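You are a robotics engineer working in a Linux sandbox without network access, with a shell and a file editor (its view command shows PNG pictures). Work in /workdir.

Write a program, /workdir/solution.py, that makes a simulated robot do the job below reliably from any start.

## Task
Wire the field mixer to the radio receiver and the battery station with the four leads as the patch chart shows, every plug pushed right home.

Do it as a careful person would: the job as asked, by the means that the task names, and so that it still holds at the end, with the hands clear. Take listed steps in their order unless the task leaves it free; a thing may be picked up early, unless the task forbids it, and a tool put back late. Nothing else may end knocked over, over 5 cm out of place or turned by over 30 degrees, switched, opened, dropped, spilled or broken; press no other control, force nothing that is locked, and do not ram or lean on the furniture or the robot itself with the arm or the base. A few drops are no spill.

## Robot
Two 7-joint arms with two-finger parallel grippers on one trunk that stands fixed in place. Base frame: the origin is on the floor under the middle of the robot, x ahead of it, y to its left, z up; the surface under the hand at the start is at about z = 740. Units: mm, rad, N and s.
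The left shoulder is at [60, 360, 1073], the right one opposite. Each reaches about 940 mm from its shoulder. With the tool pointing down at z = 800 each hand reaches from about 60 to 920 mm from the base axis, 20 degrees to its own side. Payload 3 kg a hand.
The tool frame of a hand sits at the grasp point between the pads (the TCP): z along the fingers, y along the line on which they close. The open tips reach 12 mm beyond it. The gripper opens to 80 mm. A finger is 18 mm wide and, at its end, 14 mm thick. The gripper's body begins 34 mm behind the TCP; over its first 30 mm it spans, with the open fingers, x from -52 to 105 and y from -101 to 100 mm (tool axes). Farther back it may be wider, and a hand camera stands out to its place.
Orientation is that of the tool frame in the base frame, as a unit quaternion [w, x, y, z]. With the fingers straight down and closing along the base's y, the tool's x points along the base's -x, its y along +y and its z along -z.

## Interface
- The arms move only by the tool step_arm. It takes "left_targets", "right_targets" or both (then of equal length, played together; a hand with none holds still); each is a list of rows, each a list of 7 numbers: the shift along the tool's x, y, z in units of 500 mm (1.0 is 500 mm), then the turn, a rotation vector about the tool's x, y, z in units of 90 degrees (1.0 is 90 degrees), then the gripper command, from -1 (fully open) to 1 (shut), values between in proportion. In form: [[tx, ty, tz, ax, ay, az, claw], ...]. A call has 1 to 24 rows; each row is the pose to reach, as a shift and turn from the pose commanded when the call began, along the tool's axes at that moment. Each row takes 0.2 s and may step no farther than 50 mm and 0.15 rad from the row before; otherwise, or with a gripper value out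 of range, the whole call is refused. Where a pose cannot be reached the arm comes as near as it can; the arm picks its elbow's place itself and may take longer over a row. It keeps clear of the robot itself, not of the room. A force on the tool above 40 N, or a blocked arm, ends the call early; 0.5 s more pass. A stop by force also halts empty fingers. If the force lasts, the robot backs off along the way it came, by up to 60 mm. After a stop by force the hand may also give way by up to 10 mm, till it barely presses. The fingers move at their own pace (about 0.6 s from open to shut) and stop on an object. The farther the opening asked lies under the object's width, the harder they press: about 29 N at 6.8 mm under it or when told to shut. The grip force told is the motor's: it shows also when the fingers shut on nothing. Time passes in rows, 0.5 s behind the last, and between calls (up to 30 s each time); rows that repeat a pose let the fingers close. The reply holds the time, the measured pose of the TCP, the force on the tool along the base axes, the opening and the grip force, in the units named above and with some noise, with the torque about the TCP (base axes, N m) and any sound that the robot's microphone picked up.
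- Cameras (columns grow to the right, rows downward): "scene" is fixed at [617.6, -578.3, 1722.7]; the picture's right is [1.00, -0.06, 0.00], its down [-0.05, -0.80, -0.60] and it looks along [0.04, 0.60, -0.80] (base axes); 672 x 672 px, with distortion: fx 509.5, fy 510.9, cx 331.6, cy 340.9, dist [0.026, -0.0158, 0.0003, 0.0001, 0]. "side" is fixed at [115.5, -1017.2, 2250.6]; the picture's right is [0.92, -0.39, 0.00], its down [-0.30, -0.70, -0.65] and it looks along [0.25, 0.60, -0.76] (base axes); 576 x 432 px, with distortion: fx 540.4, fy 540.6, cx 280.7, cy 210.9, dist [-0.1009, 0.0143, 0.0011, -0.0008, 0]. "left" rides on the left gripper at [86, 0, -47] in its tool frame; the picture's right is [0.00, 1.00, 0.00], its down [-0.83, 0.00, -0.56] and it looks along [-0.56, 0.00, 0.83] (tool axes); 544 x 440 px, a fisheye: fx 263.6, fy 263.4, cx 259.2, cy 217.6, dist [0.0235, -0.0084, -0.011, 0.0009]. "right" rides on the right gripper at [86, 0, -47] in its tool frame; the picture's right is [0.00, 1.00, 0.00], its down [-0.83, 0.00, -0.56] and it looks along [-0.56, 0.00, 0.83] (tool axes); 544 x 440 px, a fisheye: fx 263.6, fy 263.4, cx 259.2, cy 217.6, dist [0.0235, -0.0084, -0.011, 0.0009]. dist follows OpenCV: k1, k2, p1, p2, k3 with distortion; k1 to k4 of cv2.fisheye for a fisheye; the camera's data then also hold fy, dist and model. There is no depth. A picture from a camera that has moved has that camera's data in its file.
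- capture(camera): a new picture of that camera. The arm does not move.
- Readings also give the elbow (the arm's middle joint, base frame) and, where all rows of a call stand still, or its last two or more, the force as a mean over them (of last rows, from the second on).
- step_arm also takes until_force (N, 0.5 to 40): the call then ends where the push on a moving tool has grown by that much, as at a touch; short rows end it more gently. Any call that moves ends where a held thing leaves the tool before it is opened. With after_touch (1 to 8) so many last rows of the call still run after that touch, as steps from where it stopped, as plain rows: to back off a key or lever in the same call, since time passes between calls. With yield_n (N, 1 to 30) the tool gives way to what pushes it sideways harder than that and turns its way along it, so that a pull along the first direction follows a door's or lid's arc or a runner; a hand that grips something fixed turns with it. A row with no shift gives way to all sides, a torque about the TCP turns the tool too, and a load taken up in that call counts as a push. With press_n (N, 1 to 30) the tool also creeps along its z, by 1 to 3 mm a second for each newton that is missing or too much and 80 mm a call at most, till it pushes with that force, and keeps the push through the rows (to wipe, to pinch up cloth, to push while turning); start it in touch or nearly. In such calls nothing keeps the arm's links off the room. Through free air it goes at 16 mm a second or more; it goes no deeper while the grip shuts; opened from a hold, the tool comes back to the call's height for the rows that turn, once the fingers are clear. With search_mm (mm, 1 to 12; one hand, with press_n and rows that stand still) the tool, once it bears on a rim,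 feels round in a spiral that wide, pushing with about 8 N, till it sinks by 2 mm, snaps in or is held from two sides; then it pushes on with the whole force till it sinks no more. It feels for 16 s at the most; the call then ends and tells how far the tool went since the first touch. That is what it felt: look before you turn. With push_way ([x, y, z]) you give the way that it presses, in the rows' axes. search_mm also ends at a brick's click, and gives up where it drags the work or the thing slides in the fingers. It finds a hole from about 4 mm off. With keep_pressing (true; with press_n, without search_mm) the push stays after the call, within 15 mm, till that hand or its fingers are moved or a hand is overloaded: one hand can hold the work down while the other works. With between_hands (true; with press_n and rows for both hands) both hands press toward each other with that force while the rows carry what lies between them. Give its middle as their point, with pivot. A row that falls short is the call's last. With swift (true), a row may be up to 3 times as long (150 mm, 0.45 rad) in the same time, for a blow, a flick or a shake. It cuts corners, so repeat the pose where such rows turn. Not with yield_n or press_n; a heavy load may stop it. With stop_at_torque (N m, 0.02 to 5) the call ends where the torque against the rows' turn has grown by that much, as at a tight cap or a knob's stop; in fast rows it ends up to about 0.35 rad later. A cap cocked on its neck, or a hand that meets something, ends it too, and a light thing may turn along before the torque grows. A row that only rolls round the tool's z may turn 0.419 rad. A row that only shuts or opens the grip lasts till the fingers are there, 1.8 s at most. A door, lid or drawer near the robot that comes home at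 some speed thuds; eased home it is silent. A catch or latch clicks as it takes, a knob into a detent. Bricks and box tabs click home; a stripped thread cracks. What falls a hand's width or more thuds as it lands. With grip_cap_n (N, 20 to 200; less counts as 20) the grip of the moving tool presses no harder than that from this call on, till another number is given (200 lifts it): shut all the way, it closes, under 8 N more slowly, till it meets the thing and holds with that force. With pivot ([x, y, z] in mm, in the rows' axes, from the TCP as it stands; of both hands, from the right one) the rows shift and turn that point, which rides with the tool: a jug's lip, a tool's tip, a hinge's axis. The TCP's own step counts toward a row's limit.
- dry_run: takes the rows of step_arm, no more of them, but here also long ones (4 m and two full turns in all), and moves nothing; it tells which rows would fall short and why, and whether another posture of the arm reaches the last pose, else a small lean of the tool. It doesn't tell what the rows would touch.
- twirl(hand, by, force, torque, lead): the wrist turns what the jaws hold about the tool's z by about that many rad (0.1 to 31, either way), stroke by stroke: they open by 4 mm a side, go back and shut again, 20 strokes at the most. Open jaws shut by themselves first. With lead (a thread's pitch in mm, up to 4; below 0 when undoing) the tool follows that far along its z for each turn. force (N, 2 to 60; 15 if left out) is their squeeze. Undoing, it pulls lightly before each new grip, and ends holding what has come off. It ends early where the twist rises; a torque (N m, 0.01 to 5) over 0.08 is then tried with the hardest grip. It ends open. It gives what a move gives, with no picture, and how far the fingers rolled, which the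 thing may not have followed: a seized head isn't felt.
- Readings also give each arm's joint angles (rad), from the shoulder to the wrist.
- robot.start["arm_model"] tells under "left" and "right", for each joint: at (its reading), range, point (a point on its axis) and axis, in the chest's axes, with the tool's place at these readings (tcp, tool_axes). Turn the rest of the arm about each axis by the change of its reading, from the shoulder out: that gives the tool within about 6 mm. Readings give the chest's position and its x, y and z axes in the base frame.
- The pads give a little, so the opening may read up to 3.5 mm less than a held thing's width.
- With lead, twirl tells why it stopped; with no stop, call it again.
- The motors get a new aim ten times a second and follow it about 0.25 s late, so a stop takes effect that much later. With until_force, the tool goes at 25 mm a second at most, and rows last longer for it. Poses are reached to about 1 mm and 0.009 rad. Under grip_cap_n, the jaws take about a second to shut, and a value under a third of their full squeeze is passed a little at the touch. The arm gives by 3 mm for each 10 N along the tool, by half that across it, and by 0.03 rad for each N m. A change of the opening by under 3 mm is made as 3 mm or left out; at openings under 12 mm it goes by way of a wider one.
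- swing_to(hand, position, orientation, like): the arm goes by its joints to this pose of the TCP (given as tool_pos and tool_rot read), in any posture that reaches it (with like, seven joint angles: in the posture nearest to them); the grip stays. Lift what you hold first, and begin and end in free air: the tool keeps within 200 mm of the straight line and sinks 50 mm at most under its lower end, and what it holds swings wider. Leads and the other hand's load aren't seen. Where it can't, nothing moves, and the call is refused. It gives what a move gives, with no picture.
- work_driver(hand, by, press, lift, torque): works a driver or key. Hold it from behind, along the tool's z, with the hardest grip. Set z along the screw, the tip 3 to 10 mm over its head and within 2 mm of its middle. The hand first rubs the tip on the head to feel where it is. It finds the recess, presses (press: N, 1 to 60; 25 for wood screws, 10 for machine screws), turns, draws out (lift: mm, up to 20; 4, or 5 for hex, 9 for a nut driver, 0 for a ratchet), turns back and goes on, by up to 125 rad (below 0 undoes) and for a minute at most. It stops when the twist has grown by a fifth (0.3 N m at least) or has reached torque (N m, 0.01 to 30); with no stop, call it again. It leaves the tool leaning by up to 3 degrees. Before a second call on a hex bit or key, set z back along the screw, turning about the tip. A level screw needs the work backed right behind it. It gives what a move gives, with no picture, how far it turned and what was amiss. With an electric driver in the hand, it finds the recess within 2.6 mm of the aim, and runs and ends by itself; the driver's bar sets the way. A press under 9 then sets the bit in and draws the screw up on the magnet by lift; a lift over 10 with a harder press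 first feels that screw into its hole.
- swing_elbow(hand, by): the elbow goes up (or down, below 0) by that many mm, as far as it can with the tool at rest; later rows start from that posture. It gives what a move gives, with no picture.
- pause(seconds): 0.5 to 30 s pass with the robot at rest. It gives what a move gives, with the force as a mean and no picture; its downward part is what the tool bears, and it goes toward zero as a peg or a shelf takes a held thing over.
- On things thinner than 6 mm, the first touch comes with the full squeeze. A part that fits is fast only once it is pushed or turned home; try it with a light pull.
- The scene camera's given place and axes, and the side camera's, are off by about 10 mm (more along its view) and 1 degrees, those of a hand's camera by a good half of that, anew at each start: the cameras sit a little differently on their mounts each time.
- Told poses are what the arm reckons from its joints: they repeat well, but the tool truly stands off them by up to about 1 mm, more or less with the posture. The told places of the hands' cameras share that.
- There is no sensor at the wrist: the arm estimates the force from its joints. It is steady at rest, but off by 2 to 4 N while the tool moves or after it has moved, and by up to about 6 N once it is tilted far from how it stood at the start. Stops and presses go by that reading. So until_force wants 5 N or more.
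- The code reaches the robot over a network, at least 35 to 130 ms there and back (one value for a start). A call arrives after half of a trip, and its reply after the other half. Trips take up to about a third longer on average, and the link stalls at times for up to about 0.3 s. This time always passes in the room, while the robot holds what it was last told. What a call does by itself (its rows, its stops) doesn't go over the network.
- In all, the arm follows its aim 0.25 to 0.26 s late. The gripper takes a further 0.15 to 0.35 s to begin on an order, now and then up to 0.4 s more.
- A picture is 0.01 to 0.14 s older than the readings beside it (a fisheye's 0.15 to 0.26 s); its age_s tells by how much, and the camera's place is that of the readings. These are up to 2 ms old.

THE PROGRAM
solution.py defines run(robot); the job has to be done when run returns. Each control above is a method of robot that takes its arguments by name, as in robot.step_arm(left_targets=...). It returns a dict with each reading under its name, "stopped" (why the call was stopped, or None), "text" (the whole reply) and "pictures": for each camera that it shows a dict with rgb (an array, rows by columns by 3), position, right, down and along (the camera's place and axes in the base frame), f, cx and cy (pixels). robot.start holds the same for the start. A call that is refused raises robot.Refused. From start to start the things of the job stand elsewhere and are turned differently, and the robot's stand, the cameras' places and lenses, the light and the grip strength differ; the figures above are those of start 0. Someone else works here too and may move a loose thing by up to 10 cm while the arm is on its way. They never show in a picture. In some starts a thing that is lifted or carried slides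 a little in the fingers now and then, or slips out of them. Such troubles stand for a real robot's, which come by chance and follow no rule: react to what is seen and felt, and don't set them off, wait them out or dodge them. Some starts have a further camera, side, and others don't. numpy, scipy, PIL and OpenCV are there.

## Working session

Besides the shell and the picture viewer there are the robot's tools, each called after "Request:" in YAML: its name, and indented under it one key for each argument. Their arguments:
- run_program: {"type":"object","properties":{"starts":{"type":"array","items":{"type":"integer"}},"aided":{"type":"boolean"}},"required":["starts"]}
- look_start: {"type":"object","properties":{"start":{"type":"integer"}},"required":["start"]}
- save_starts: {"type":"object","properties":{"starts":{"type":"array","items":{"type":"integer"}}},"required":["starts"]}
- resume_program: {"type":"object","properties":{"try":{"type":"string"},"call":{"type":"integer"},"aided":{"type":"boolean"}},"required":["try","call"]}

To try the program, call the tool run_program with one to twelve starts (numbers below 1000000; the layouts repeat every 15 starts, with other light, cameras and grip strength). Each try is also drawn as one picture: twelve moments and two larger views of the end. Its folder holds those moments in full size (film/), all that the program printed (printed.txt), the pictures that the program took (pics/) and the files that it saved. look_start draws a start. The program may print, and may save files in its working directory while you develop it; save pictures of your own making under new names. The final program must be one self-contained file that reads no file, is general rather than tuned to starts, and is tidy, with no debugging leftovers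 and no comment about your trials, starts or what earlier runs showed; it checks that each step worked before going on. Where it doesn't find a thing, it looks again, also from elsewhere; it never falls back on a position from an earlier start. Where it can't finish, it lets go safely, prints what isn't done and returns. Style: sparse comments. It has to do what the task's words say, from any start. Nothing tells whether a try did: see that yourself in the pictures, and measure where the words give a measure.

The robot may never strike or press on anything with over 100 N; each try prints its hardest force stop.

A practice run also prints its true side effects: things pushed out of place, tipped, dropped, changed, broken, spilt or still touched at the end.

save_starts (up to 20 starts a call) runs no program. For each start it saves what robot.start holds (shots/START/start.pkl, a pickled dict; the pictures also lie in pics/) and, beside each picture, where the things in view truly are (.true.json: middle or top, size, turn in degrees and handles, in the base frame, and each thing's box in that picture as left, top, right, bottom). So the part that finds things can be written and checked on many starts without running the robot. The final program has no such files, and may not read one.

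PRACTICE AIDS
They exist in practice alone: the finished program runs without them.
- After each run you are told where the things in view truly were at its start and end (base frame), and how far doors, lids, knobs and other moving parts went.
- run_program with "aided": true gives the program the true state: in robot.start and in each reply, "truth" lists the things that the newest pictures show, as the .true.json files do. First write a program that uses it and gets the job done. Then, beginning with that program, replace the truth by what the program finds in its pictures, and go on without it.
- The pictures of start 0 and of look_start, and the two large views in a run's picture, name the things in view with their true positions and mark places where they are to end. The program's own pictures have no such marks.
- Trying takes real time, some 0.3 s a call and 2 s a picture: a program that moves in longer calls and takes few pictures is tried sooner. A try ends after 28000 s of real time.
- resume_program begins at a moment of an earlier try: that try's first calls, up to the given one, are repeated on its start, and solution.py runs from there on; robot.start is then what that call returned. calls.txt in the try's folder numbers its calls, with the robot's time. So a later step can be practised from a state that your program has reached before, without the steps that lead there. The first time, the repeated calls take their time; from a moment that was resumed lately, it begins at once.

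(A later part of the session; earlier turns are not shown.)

View /workdir/dev/a.png

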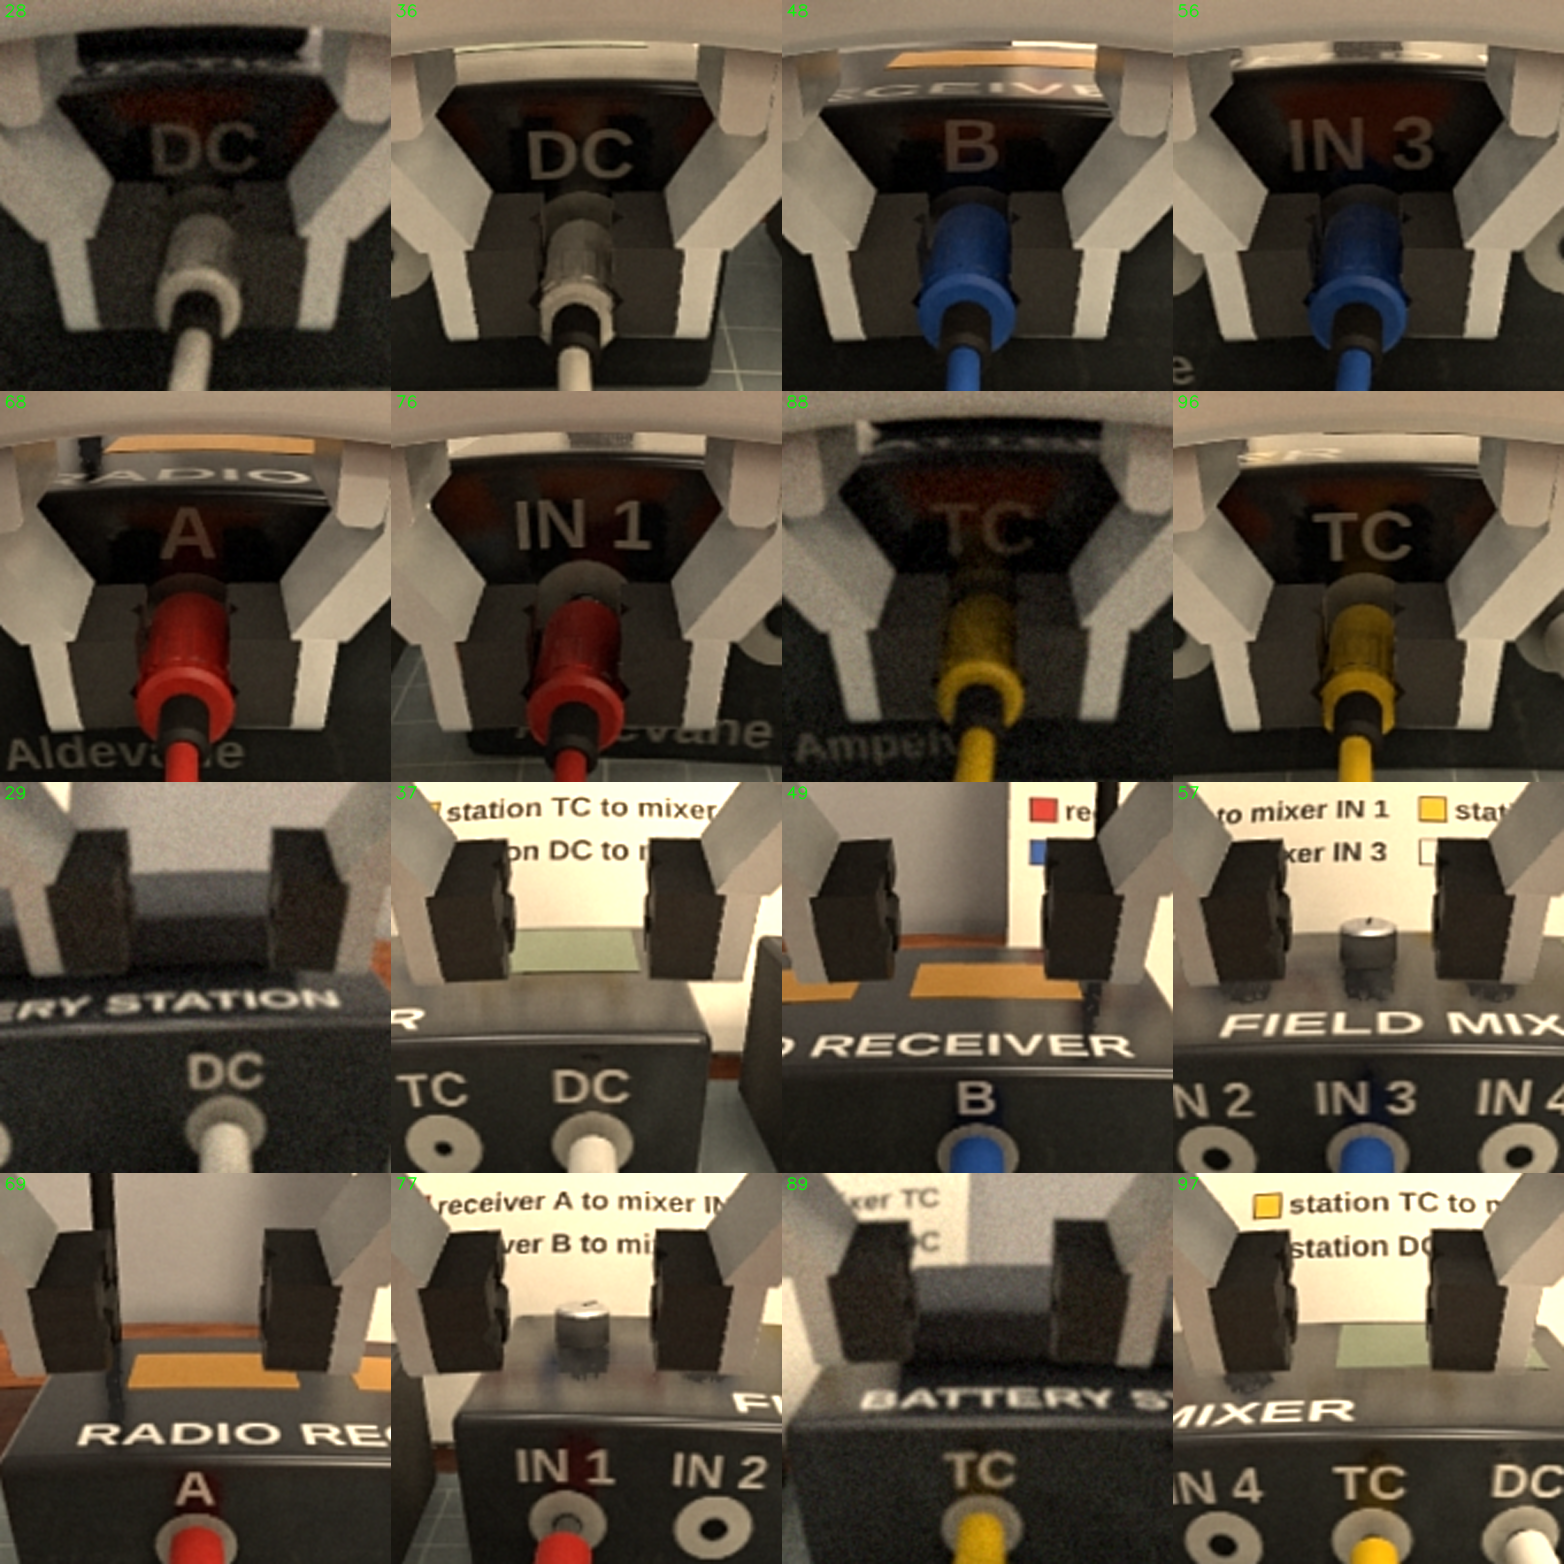

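```bash
cd /workdir/dev; wc -l p/*.py *.py; cat p/00_dbg.py p/10_base.py
```

```text
   22 p/00_dbg.py
  193 p/10_base.py
  142 p/20_rings.py
   46 p/30_chart.py
  135 p/40_plugs.py
  210 p/50_job.py
   39 base.py
   14 build.py
   32 col.py
  115 core0.py
   27 geo1.py
   40 geo2.py
  748 lib.py
   25 mont.py
   34 t_collect.py
    9 t_full.py
   19 top.py
   36 u.py
   11 view.py
    7 z.py
 1904 total
import pickle as _pk, time as _tm, numpy as _np
_np.set_printoptions(precision=2, suppress=True, linewidth=220)
_LOG=[]; _F=None; _CALLS=[0]; TRUTH={}
def log(*a):
    global _F
    if _F is None: _F=open('dbg.txt','w')
    _F.write('# '+' '.join((f'{x:.2f}' if isinstance(x,(float,_np.floating)) else str(x)) for x in a)+'\n'); _F.flush()
def log_read(arm,reply):
    global _F
    if _F is None: _F=open('dbg.txt','w')
    ex=[l[:110] for l in reply.get('text','').split('\n') if l and not l.startswith(('t:','left_','right_','chest','left joints','right joints'))]
    _F.write(f"t {reply.get('t')} {arm.name[0]} {arm.pose} e{(arm.pose-arm.aim)[:3]} F{arm.force} op {arm.opening} {ex or ''}\n"); _F.flush()
def log_picture(arm,reply,tag,cam=None):
    cam=cam or arm.name
    TRUTH['now']=reply.get('truth')
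    e=dict(tag=tag,cam=cam,pic=reply['pictures'][cam],pose=arm.pose.copy(),mount=arm.mount.copy(),white=arm.white.copy(),truth=reply.get('truth'),opening=arm.opening)
    with open('log.pk','ab') as f: _pk.dump(e,f)
    _LOG.append(tag); log('pic',len(_LOG)-1,tag,cam)
def outside(arm,tag,cam='scene'):
    log_picture(arm,arm.robot.capture(camera=cam),tag,cam)
def truth(name):
    return [t for t in (TRUTH.get('now') or []) if t['name']==name]
"""Wires the field mixer to the radio receiver and the battery station as the patch chart shows.

Lengths are in mm and angles in degrees. A pose is (x, y, z, heading, lean, roll): heading is the
way a held plug points, lean tips the hand back from it, and roll turns the hand about it.
"""
import collections
import itertools

import cv2
import numpy as np
from scipy import ndimage
from scipy.optimize import least_squares
from scipy.spatial.transform import Rotation

UP = np.array([0.0, 0.0, 1.0])
FLIP = np.diag([-1.0, 1.0, -1.0])
TABLE = 740.0
BOARD_THICKNESS = 11.0
SOCKET_HEIGHT = 51.0
RING_RADIUS = 10.6

# Sockets from left to right, as on the chart, each with its offset from the middle of the face.
SOCKETS = {
    "receiver": {"A": 35.0, "B": -35.0},
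    "mixer": {"IN 1": 100.0, "IN 2": 60.0, "IN 3": 20.0, "IN 4": -20.0, "TC": -60.0, "DC": -100.0},
    "station": {"TC": 35.0, "DC": -35.0},
}
DEVICE_OFFSETS = {"receiver": 260.0, "mixer": 0.0, "station": -250.0}

# Barrel radius, pin radius, pin length, and mixes of red, green and blue that are all high on that colour alone.
Kind = collections.namedtuple("Kind", "radius pin_radius pin mixes")
KINDS = {
    "red": Kind(7.0, 3.2, 30.0, ((1.7, -4.25, 2.55), (1.9, -1.9, 0.0))),
    "blue": Kind(7.0, 3.2, 30.0, ((0.0, -2.2, 2.2), (-1.8, 0.0, 1.8))),
    "yellow": Kind(6.0, 1.75, 14.0, ((-0.8, 1.7, -0.9), (0.0, 1.0, -1.0))),
    "white": Kind(6.0, 2.75, 10.0, ((0.0, 0.0, 0.6), (0.6, 0.0, 0.0))),
}
BARREL, BOOT_RADIUS = 30.0, 3.5

LEAN = 8.0
GRIP_BACK = 21.0
IN_HAND = np.array([0.0, 0.0, 0.0, 0.0, LEAN, 0.0])
TRAVEL_HEIGHT = 960.0


class Setback(Exception):
    """A step did not work out."""


def way(heading):
    return np.array([np.cos(np.radians(heading)), np.sin(np.radians(heading)), 0.0])


def heading_of(vector):
    return np.degrees(np.arctan2(vector[1], vector[0]))


def wrap(angle):
    return (angle + 180.0) % 360.0 - 180.0


def pose_at(point, heading, lean=0.0, roll=0.0):
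    return np.array([*point, heading, lean, roll], float)


def attitude(pose):
    return Rotation.from_euler("ZYX", [pose[3], -pose[4], pose[5]], degrees=True).as_matrix() @ FLIP


class View:
    """A hand camera's picture, with the arm's correction of the camera's mount."""

    def __init__(self, picture, mount, white, pose):
        self.picture, self.mount, self.pose = picture, mount, pose
        self.rgb = (picture["rgb"] / white).astype(np.float32)
        self.gray = self.rgb.mean(2)
        u, _, v = np.linalg.svd(np.array([picture["right"], picture["down"], picture["along"]]).T)
        self.told = u @ v

    def frame(self, mount=None):
        mount = self.mount if mount is None else mount
        return (self.picture["position"] + self.told @ mount[:3],
                self.told @ Rotation.from_rotvec(mount[3:]).as_matrix())

    def project(self, points, mount=None):
        eye, axes = self.frame(mount)
        q, lens = (points - eye) @ axes, self.picture
        r = np.hypot(q[..., 0], q[..., 1]) + 1e-9
        angle = np.arctan2(r, q[..., 2])
        near = np.minimum(angle, 1.25) ** 2
        gain = angle * (1 + sum(k * near ** (i + 1) for i, k in enumerate(lens["dist"]))) / r
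        return np.stack([lens["f"] * gain * q[..., 0] + lens["cx"], lens["fy"] * gain * q[..., 1] + lens["cy"]], -1)

    def amount(self, colour):
        return np.maximum((self.rgb @ np.float32(KINDS[colour].mixes).T).min(2), 0)

    def sample(self, image, points):
        return cv2.remap(image, self.project(points).astype(np.float32), None, cv2.INTER_CUBIC)


class Arm:
    def __init__(self, robot, name):
        self.robot, self.name = robot, name
        self.side = 1 if name == "left" else -1
        self.shoulder = np.array(robot.start["arm_model"][name]["point"][0]) + robot.start["chest position"]
        self.mount, self.white = np.zeros(6), np.full(3, 105.0)
        self.aim = np.zeros(6)
        self.held = None
        self.read(robot.start)
        self.aim, self.width = self.pose, min(80.0, self.opening)

    def read(self, reply):
        w, *xyz = reply[self.name + "_tool_rot"]
        turn = Rotation.from_matrix(Rotation.from_quat([*xyz, w]).as_matrix() @ FLIP)
        heading, pitch, roll = turn.as_euler("ZYX", degrees=True)
        self.pose = pose_at(reply[self.name + "_tool_pos"], self.aim[3] + wrap(heading - self.aim[3]), -pitch, roll)
        self.force = np.array(reply[self.name + "_ft_force"], float)
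        self.opening = reply[self.name + "_opening"]
        self.stopped, self.text = reply.get("stopped"), reply.get("text", "")
        log_read(self, reply)  #DBG

    def play(self, poses, **options):
        """Runs through the poses from the last aim on; tells whether it got to the end."""
        for first in range(0, len(poses), 24):
            part, axes = poses[first:first + 24], attitude(self.aim)
            rows = [[*(axes.T @ (pose[:3] - self.aim[:3]) / 500),
                     *(Rotation.from_matrix(axes.T @ attitude(pose)).as_rotvec() / (np.pi / 2)),
                     1 - self.width / 40] for pose in part]
            reply = self.robot.step_arm(**{self.name + "_targets": np.array(rows).tolist()}, **options)
            self.aim = (self.aim + part[-1]) / 2 if reply["stopped"] else part[-1]
            self.read(reply)
            if self.stopped or "press_n" in options:
                self.aim = self.pose
            if self.stopped:
                return False
        return True

    def path(self, start, end, step=45.0, eased=False):
        change = end - start
        count = max(1, np.linalg.norm(change[:3]) / step, np.abs(change[3:]).sum() / 8)
        share = np.linspace(0, 1, int(np.ceil(count * (np.pi / 2 if eased else 1))) + 1)[1:]
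        if eased:
            share = (1 - np.cos(np.pi * share)) / 2
        return [start + change * s for s in share]

    def move(self, *poses, step=45.0, eased=False, settle=0, **options):
        """Moves through free air, from the measured pose on."""
        self.aim = self.pose
        rows = []
        for start, end in zip((self.aim, *poses), poses):
            rows += self.path(start, end, step, eased)
        return self.play(rows + rows[-1:] * settle, **options)

    def go(self, *poses, **options):
        if not self.move(*poses, **options):
            raise Setback(f"the {self.name} hand was stopped: {self.stopped}")
        if np.linalg.norm(self.pose[:3] - poses[-1][:3]) > 12 or abs(self.pose[3] - poses[-1][3]) > 8:
            raise Setback(f"the {self.name} hand fell short")

    def grip(self, width):
        self.width = width
        self.play([self.aim])

    def spare_reach(self, pose):
        """How much farther out the wrist could go at that pose."""
        axis = attitude(pose)[:, 2]
        wrist = pose[:3] - 207 * axis - self.shoulder
        outward = wrist - axis * (wrist @ axis)
        return 719 - np.linalg.norm(wrist - 88 * outward / np.linalg.norm(outward))

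    def within_reach(self, pose, spare=15):
        inward = -way(heading_of(pose[:3] - self.shoulder))
        while self.spare_reach(pose) < spare:
            pose = pose + [*inward * 4, 0, 0, 0]
        return pose

    def nearest_heading(self, point, heading):
        """The heading, or the nearest to it, that the wrist can turn to at that point."""
        middle = heading_of(point - self.shoulder) - 45 * self.side
        return middle + np.clip(wrap(heading - middle), -155, 155)

    def pose_for(self, front, heading, twist=0.0):
        """The pose that holds the plug level with the front of its barrel at that point."""
        turn = Rotation.from_euler("ZX", [heading, twist], degrees=True).as_matrix() @ self.held.axes.T
        yaw, pitch, roll = Rotation.from_matrix(turn @ attitude(IN_HAND) @ FLIP).as_euler("ZYX", degrees=True)
        return pose_at(front - turn @ self.held.place[:3], heading + wrap(yaw - heading), -pitch, roll)

    def look(self, tag=""):
        reply = self.robot.capture(camera=self.name)
        log_picture(self, reply, tag)  #DBG
        return View(reply["pictures"][self.name], self.mount, self.white, self.pose)
```

```bash
cd /workdir/dev; cat p/20_rings.py p/30_chart.py
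```

```text
def ring_template(pitch):
    reach = int(13.3 / pitch)
    r = np.hypot(*np.meshgrid(*[np.arange(-reach, reach + 1) * pitch] * 2))
    return cv2.GaussianBlur(((r < RING_RADIUS) & (r > 3)).astype(np.float32), (0, 0), 2), reach


def find_ring(view, guess, across, reach):
    """The pixel at the middle of the socket's pale ring near the guess, or None."""
    pitch = 0.35
    template, margin = ring_template(pitch)
    half = int(reach / pitch) + margin
    grid = np.arange(-half, half + 1) * pitch
    patch = view.sample(view.gray, guess + grid[None, :, None] * across + grid[:, None, None] * UP)
    _, score, _, (i, j) = cv2.minMaxLoc(cv2.matchTemplate(patch, template, cv2.TM_CCOEFF_NORMED))
    if score < 0.82:
        return None
    centre = np.array([grid[i + margin], grid[j + margin]])
    spokes = np.array([way(angle)[:2] for angle in np.arange(0, 360, 7.5)])
    radii = np.arange(7.5, 13.01, 0.1)
    patch = cv2.GaussianBlur(patch, (0, 0), 1)
    for _ in range(2):
        points = (centre + spokes[:, None] * radii[None, :, None]) / pitch + half
        fall = np.maximum(-np.diff(ndimage.map_coordinates(patch, [points[..., 1], points[..., 0]], order=1)), 0)
        fall = np.maximum(fall - 0.4 * fall.max(1, keepdims=True), 0)
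        edge = fall @ (radii[1:] - 0.05) / (fall.sum(1) + 1e-9)
        fit = least_squares(lambda x: spokes @ x[:2] + x[2] - edge, [0, 0, RING_RADIUS], loss="cauchy", f_scale=0.15)
        centre = centre + fit.x[:2]
    if np.sqrt(np.mean(fit.fun ** 2)) > 0.3:
        return None
    return view.project(guess + centre[0] * across + centre[1] * UP)


def ring_spots(view, height):
    """Everything that looks like a ring at socket height, as rows of x, y and a score."""
    pitch, eye, spots = 0.7, view.frame()[0], []
    template, margin = ring_template(pitch)
    ys, zs = eye[1] + np.arange(-420, 420, pitch), height + np.arange(-32, 32, pitch)
    for x in eye[0] + np.arange(160, 560, 30):
        strip = view.sample(view.gray, np.stack(np.broadcast_arrays(x, ys[None], zs[:, None]), -1))
        match = cv2.matchTemplate(strip, template, cv2.TM_CCOEFF_NORMED)
        for j, i in np.argwhere((match > 0.7) & (match == ndimage.maximum_filter(match, 15))):
            ray = np.array([x, ys[i + margin], zs[j + margin]]) - eye
            spot = eye + ray * (height - eye[2]) / ray[2]
            if abs(spot[0] - x) < 22 and strip[j:j + 2 * margin, i:i + 2 * margin].std() > 0.07:
                spots.append([*spot[:2], match[j, i]])
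    kept = []
    for spot in sorted(spots, key=lambda s: -s[2]):
        if all(np.hypot(spot[0] - k[0], spot[1] - k[1]) > 12 for k in kept):
            kept.append(spot)
    return np.array(kept).reshape(-1, 3)


class Device:
    """A box, placed by the middle of its row of sockets and the heading into its face."""

    def __init__(self, name, place):
        self.name, self.place = name, np.array(place, float)
        self.offsets = np.array(list(SOCKETS[name].values()))

    @property
    def heading(self):
        return self.place[3]

    def point(self, left=0.0, out=0.0, up=0.0, place=None):
        place = self.place if place is None else place
        return place[:3] + way(place[3] + 90) * left - way(place[3]) * out + UP * up

    def sightings(self, view, reach):
        eye = view.frame()[0]
        found = [(u, find_ring(view, self.point(u), way(self.heading + 90), reach)) for u in self.offsets
                 if abs(wrap(heading_of(self.point(u) - eye) - self.heading)) < 55]
        return [(view, u, pixel) for u, pixel in found if pixel is not None]

    def misfit(self, sightings, place, mount=None):
        return [view.project(self.point(u, place=place), mount) - pixel for view, u, pixel in sightings]

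    def local(self, point):
        """How far a point lies to the left of the middle and out from the face."""
        offset = point[:3] - self.place[:3]
        return offset @ way(self.heading + 90), -offset @ way(self.heading)

    def refit(self, sightings):
        start = self.place
        fit = least_squares(lambda place: np.concatenate(
            self.misfit(sightings, place) + [(place - start) / [40, 40, 3, 10]]), start, loss="soft_l1", f_scale=0.5)
        self.place = fit.x

    def on_face(self, view, pixel):
        fit = least_squares(lambda x: view.project(self.point(x[0], 0, x[1])) - pixel, [0, 0])
        return self.point(fit.x[0], 0, fit.x[1])

    def match(self, spots, reach):
        """Moves the device to the row of spots that fits its sockets; returns the spots left over."""
        best, span = None, self.offsets[0] - self.offsets[-1]
        for a, b in itertools.permutations(spots[:, :2], 2):
            heading, middle = heading_of(a - b) - 90, (a + b) / 2
            shift = np.linalg.norm(middle - self.place[:2])
            if abs(np.linalg.norm(a - b) / span - 1) > 0.09 or abs(wrap(heading)) > 30 or shift > reach:
                continue
            row = middle + self.offsets[:, None] / span * (a - b)
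            gaps = np.linalg.norm(row[:, None] - spots[None, :, :2], axis=2)
            score = (spots[:, 2] * (gaps < 6)).max(1).sum() - shift / 1000
            if (gaps.min(1) < 6).sum() >= 0.8 * len(row) and (best is None or score > best[0]):
                best = score, [*middle, self.place[2], wrap(heading)], spots[gaps.min(0) > 15]
        if best is None:
            raise Setback(f"the {self.name} is not in sight")
        self.place = np.array(best[1])
        return best[2]


def calibrate(arm, devices, left):
    """Fits the camera's mount and the devices' places to rings seen from many attitudes."""
    arm.width = 80
    seen = [[] for _ in devices]
    starts = [device.place.copy() for device in devices]

    def misfit(x):
        rows = [x[:3] / 20, x[3:6] / 0.04]
        for device, sightings, place, start in zip(devices, seen, x[6:].reshape(-1, 4), starts):
            rows += device.misfit(sightings, place, x[:6]) + [(place - start) / [60, 60, 30, 15]]
        return np.concatenate(rows)

    for shift, out, up, turn, lean, roll in (
            (0, 150, 110, 0, 8, 0), (60, 115, 62, -35, 0, 0), (0, 105, 70, 0, 10, 22), (0, 95, 60, 0, 28, 0),
            (0, 105, 70, 0, 10, -22), (-60, 115, 62, 35, 0, 0), (0, 75, 50, 0, -5, 0), (0, 65, 15, 0, 8, 0)):
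        arm.go(pose_at(devices[0].point(left + shift, out, up), devices[0].heading + turn, lean, roll), settle=3)
        view = arm.look("cal")
        for device, sightings in zip(devices, seen):
            sightings += device.sightings(view, 14)
        fit = least_squares(misfit, np.concatenate([arm.mount] + [device.place for device in devices]),
                            x_scale="jac", loss="soft_l1", f_scale=0.5)
        arm.mount[:] = fit.x[:6]
        for device, place in zip(devices, fit.x[6:].reshape(-1, 4)):
            device.place = place
    log("cal", arm.name, [len(s) for s in seen], fit.x[:3], np.degrees(fit.x[3:6]), fit.x[6:], np.median(np.abs(fit.fun)).round(2), np.abs(fit.fun).max().round(2))  #DBG
    if len(seen[0]) < 8 or np.median(np.abs(fit.fun)) > 0.5:
        raise Setback(f"the {arm.name} camera could not be checked against the sockets")
    band = np.array([way(angle) for angle in range(0, 360, 20)])[None, :, :2] @ [way(devices[0].heading + 90), UP]
    arm.white = np.median([view.sample(view.picture["rgb"], devices[0].point(u) + 7 * band)[0].mean(0)
                           for view, u, _ in seen[0]], 0)


def read_chart(view, mixer):
    """The sockets that the chart's coloured lines join, as {colour: [(device, socket), ...]}, or None."""
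    names = [(device, socket) for device in SOCKETS for socket in SOCKETS[device]]
    drawn = -np.array([DEVICE_OFFSETS[device] + SOCKETS[device][socket] for device, socket in names])
    share = (drawn - drawn[0]) / (drawn[-1] - drawn[0])
    slope = UP * 0.9 + way(mixer.heading) * 0.44
    sheet = view.sample(view.rgb, mixer.point(0, -290, 130)
                        - np.arange(-380, 380, 0.8)[None, :, None] * way(mixer.heading + 90)
                        - np.arange(-130, 130, 0.8)[:, None, None] * slope)
    sheet = cv2.GaussianBlur(sheet, (0, 0), 0.8)
    paper = cv2.GaussianBlur(cv2.morphologyEx(sheet, cv2.MORPH_CLOSE, np.ones((31, 31))), (0, 0), 6)
    tint = sheet / np.maximum(paper, 0.1)
    ink = (1 - tint.max(2)) * (paper.mean(2) > 0.5 * paper.mean(2).max())
    blobs = cv2.GaussianBlur(ink, (0, 0), 3.5) - cv2.GaussianBlur(ink, (0, 0), 9)
    nearby = ndimage.maximum_filter(blobs, 7)
    peaks = np.argwhere((blobs == nearby) & (blobs > 0.08))[:, ::-1].astype(float)

    def at(image, points):
        return ndimage.map_coordinates(image, [points[..., 1], points[..., 0]], order=1)

    first, last = (peaks[k] for k in np.nonzero(
        (np.abs(peaks[None, :, 0] - peaks[:, None, 0] - 420) < 150)
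        & (np.abs(peaks[None, :, 1] - peaks[:, None, 1]) < 45)))
    rows = np.concatenate([first[:, None] + (share + skew * share * (1 - share))[:, None] * (last - first)[:, None]
                           for skew in np.arange(-0.2, 0.21, 0.04)])
    gaps = (rows[:, 1:] + rows[:, :-1]) / 2
    scores = np.minimum(at(nearby, rows), 0.25).mean(1) - np.maximum(at(ink, gaps), 0).mean(1)
    for row in rows[np.argsort(-scores)[:5]]:
        dots = peaks[np.linalg.norm(row[:, None] - peaks[None], axis=2).argmin(1)]
        right = (dots[7] - dots[2]) / 5
        stub = (np.arange(-0.26, 0.27, 0.04)[:, None, None] * right
                + np.arange(0.74, 0.99, 0.04)[None, :, None] * [-right[1], right[0]])
        r, g, b = (at(tint[..., c], dots[:, None, None] + stub).mean(2) for c in range(3))
        marks = {"red": (r - g).max(1), "blue": (b - r).max(1), "yellow": (g - b).max(1)}
        marks["white"] = np.where(np.max(list(marks.values()), 0) < 0.15, np.ptp(r + g + b, axis=1), 0)
        wiring = {}
        for colour, mark in marks.items():
            order = np.argsort(-mark)
            ends = [names[k] for k in sorted(order[:2])]
            if mark[order[1]] > max(0.15, 1.6 * mark[order[2]]) and [d for d, _ in ends].count("mixer") == 1:
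                wiring[colour] = ends
        if len({end for ends in wiring.values() for end in ends}) == 8:
            return wiring
    return None
```

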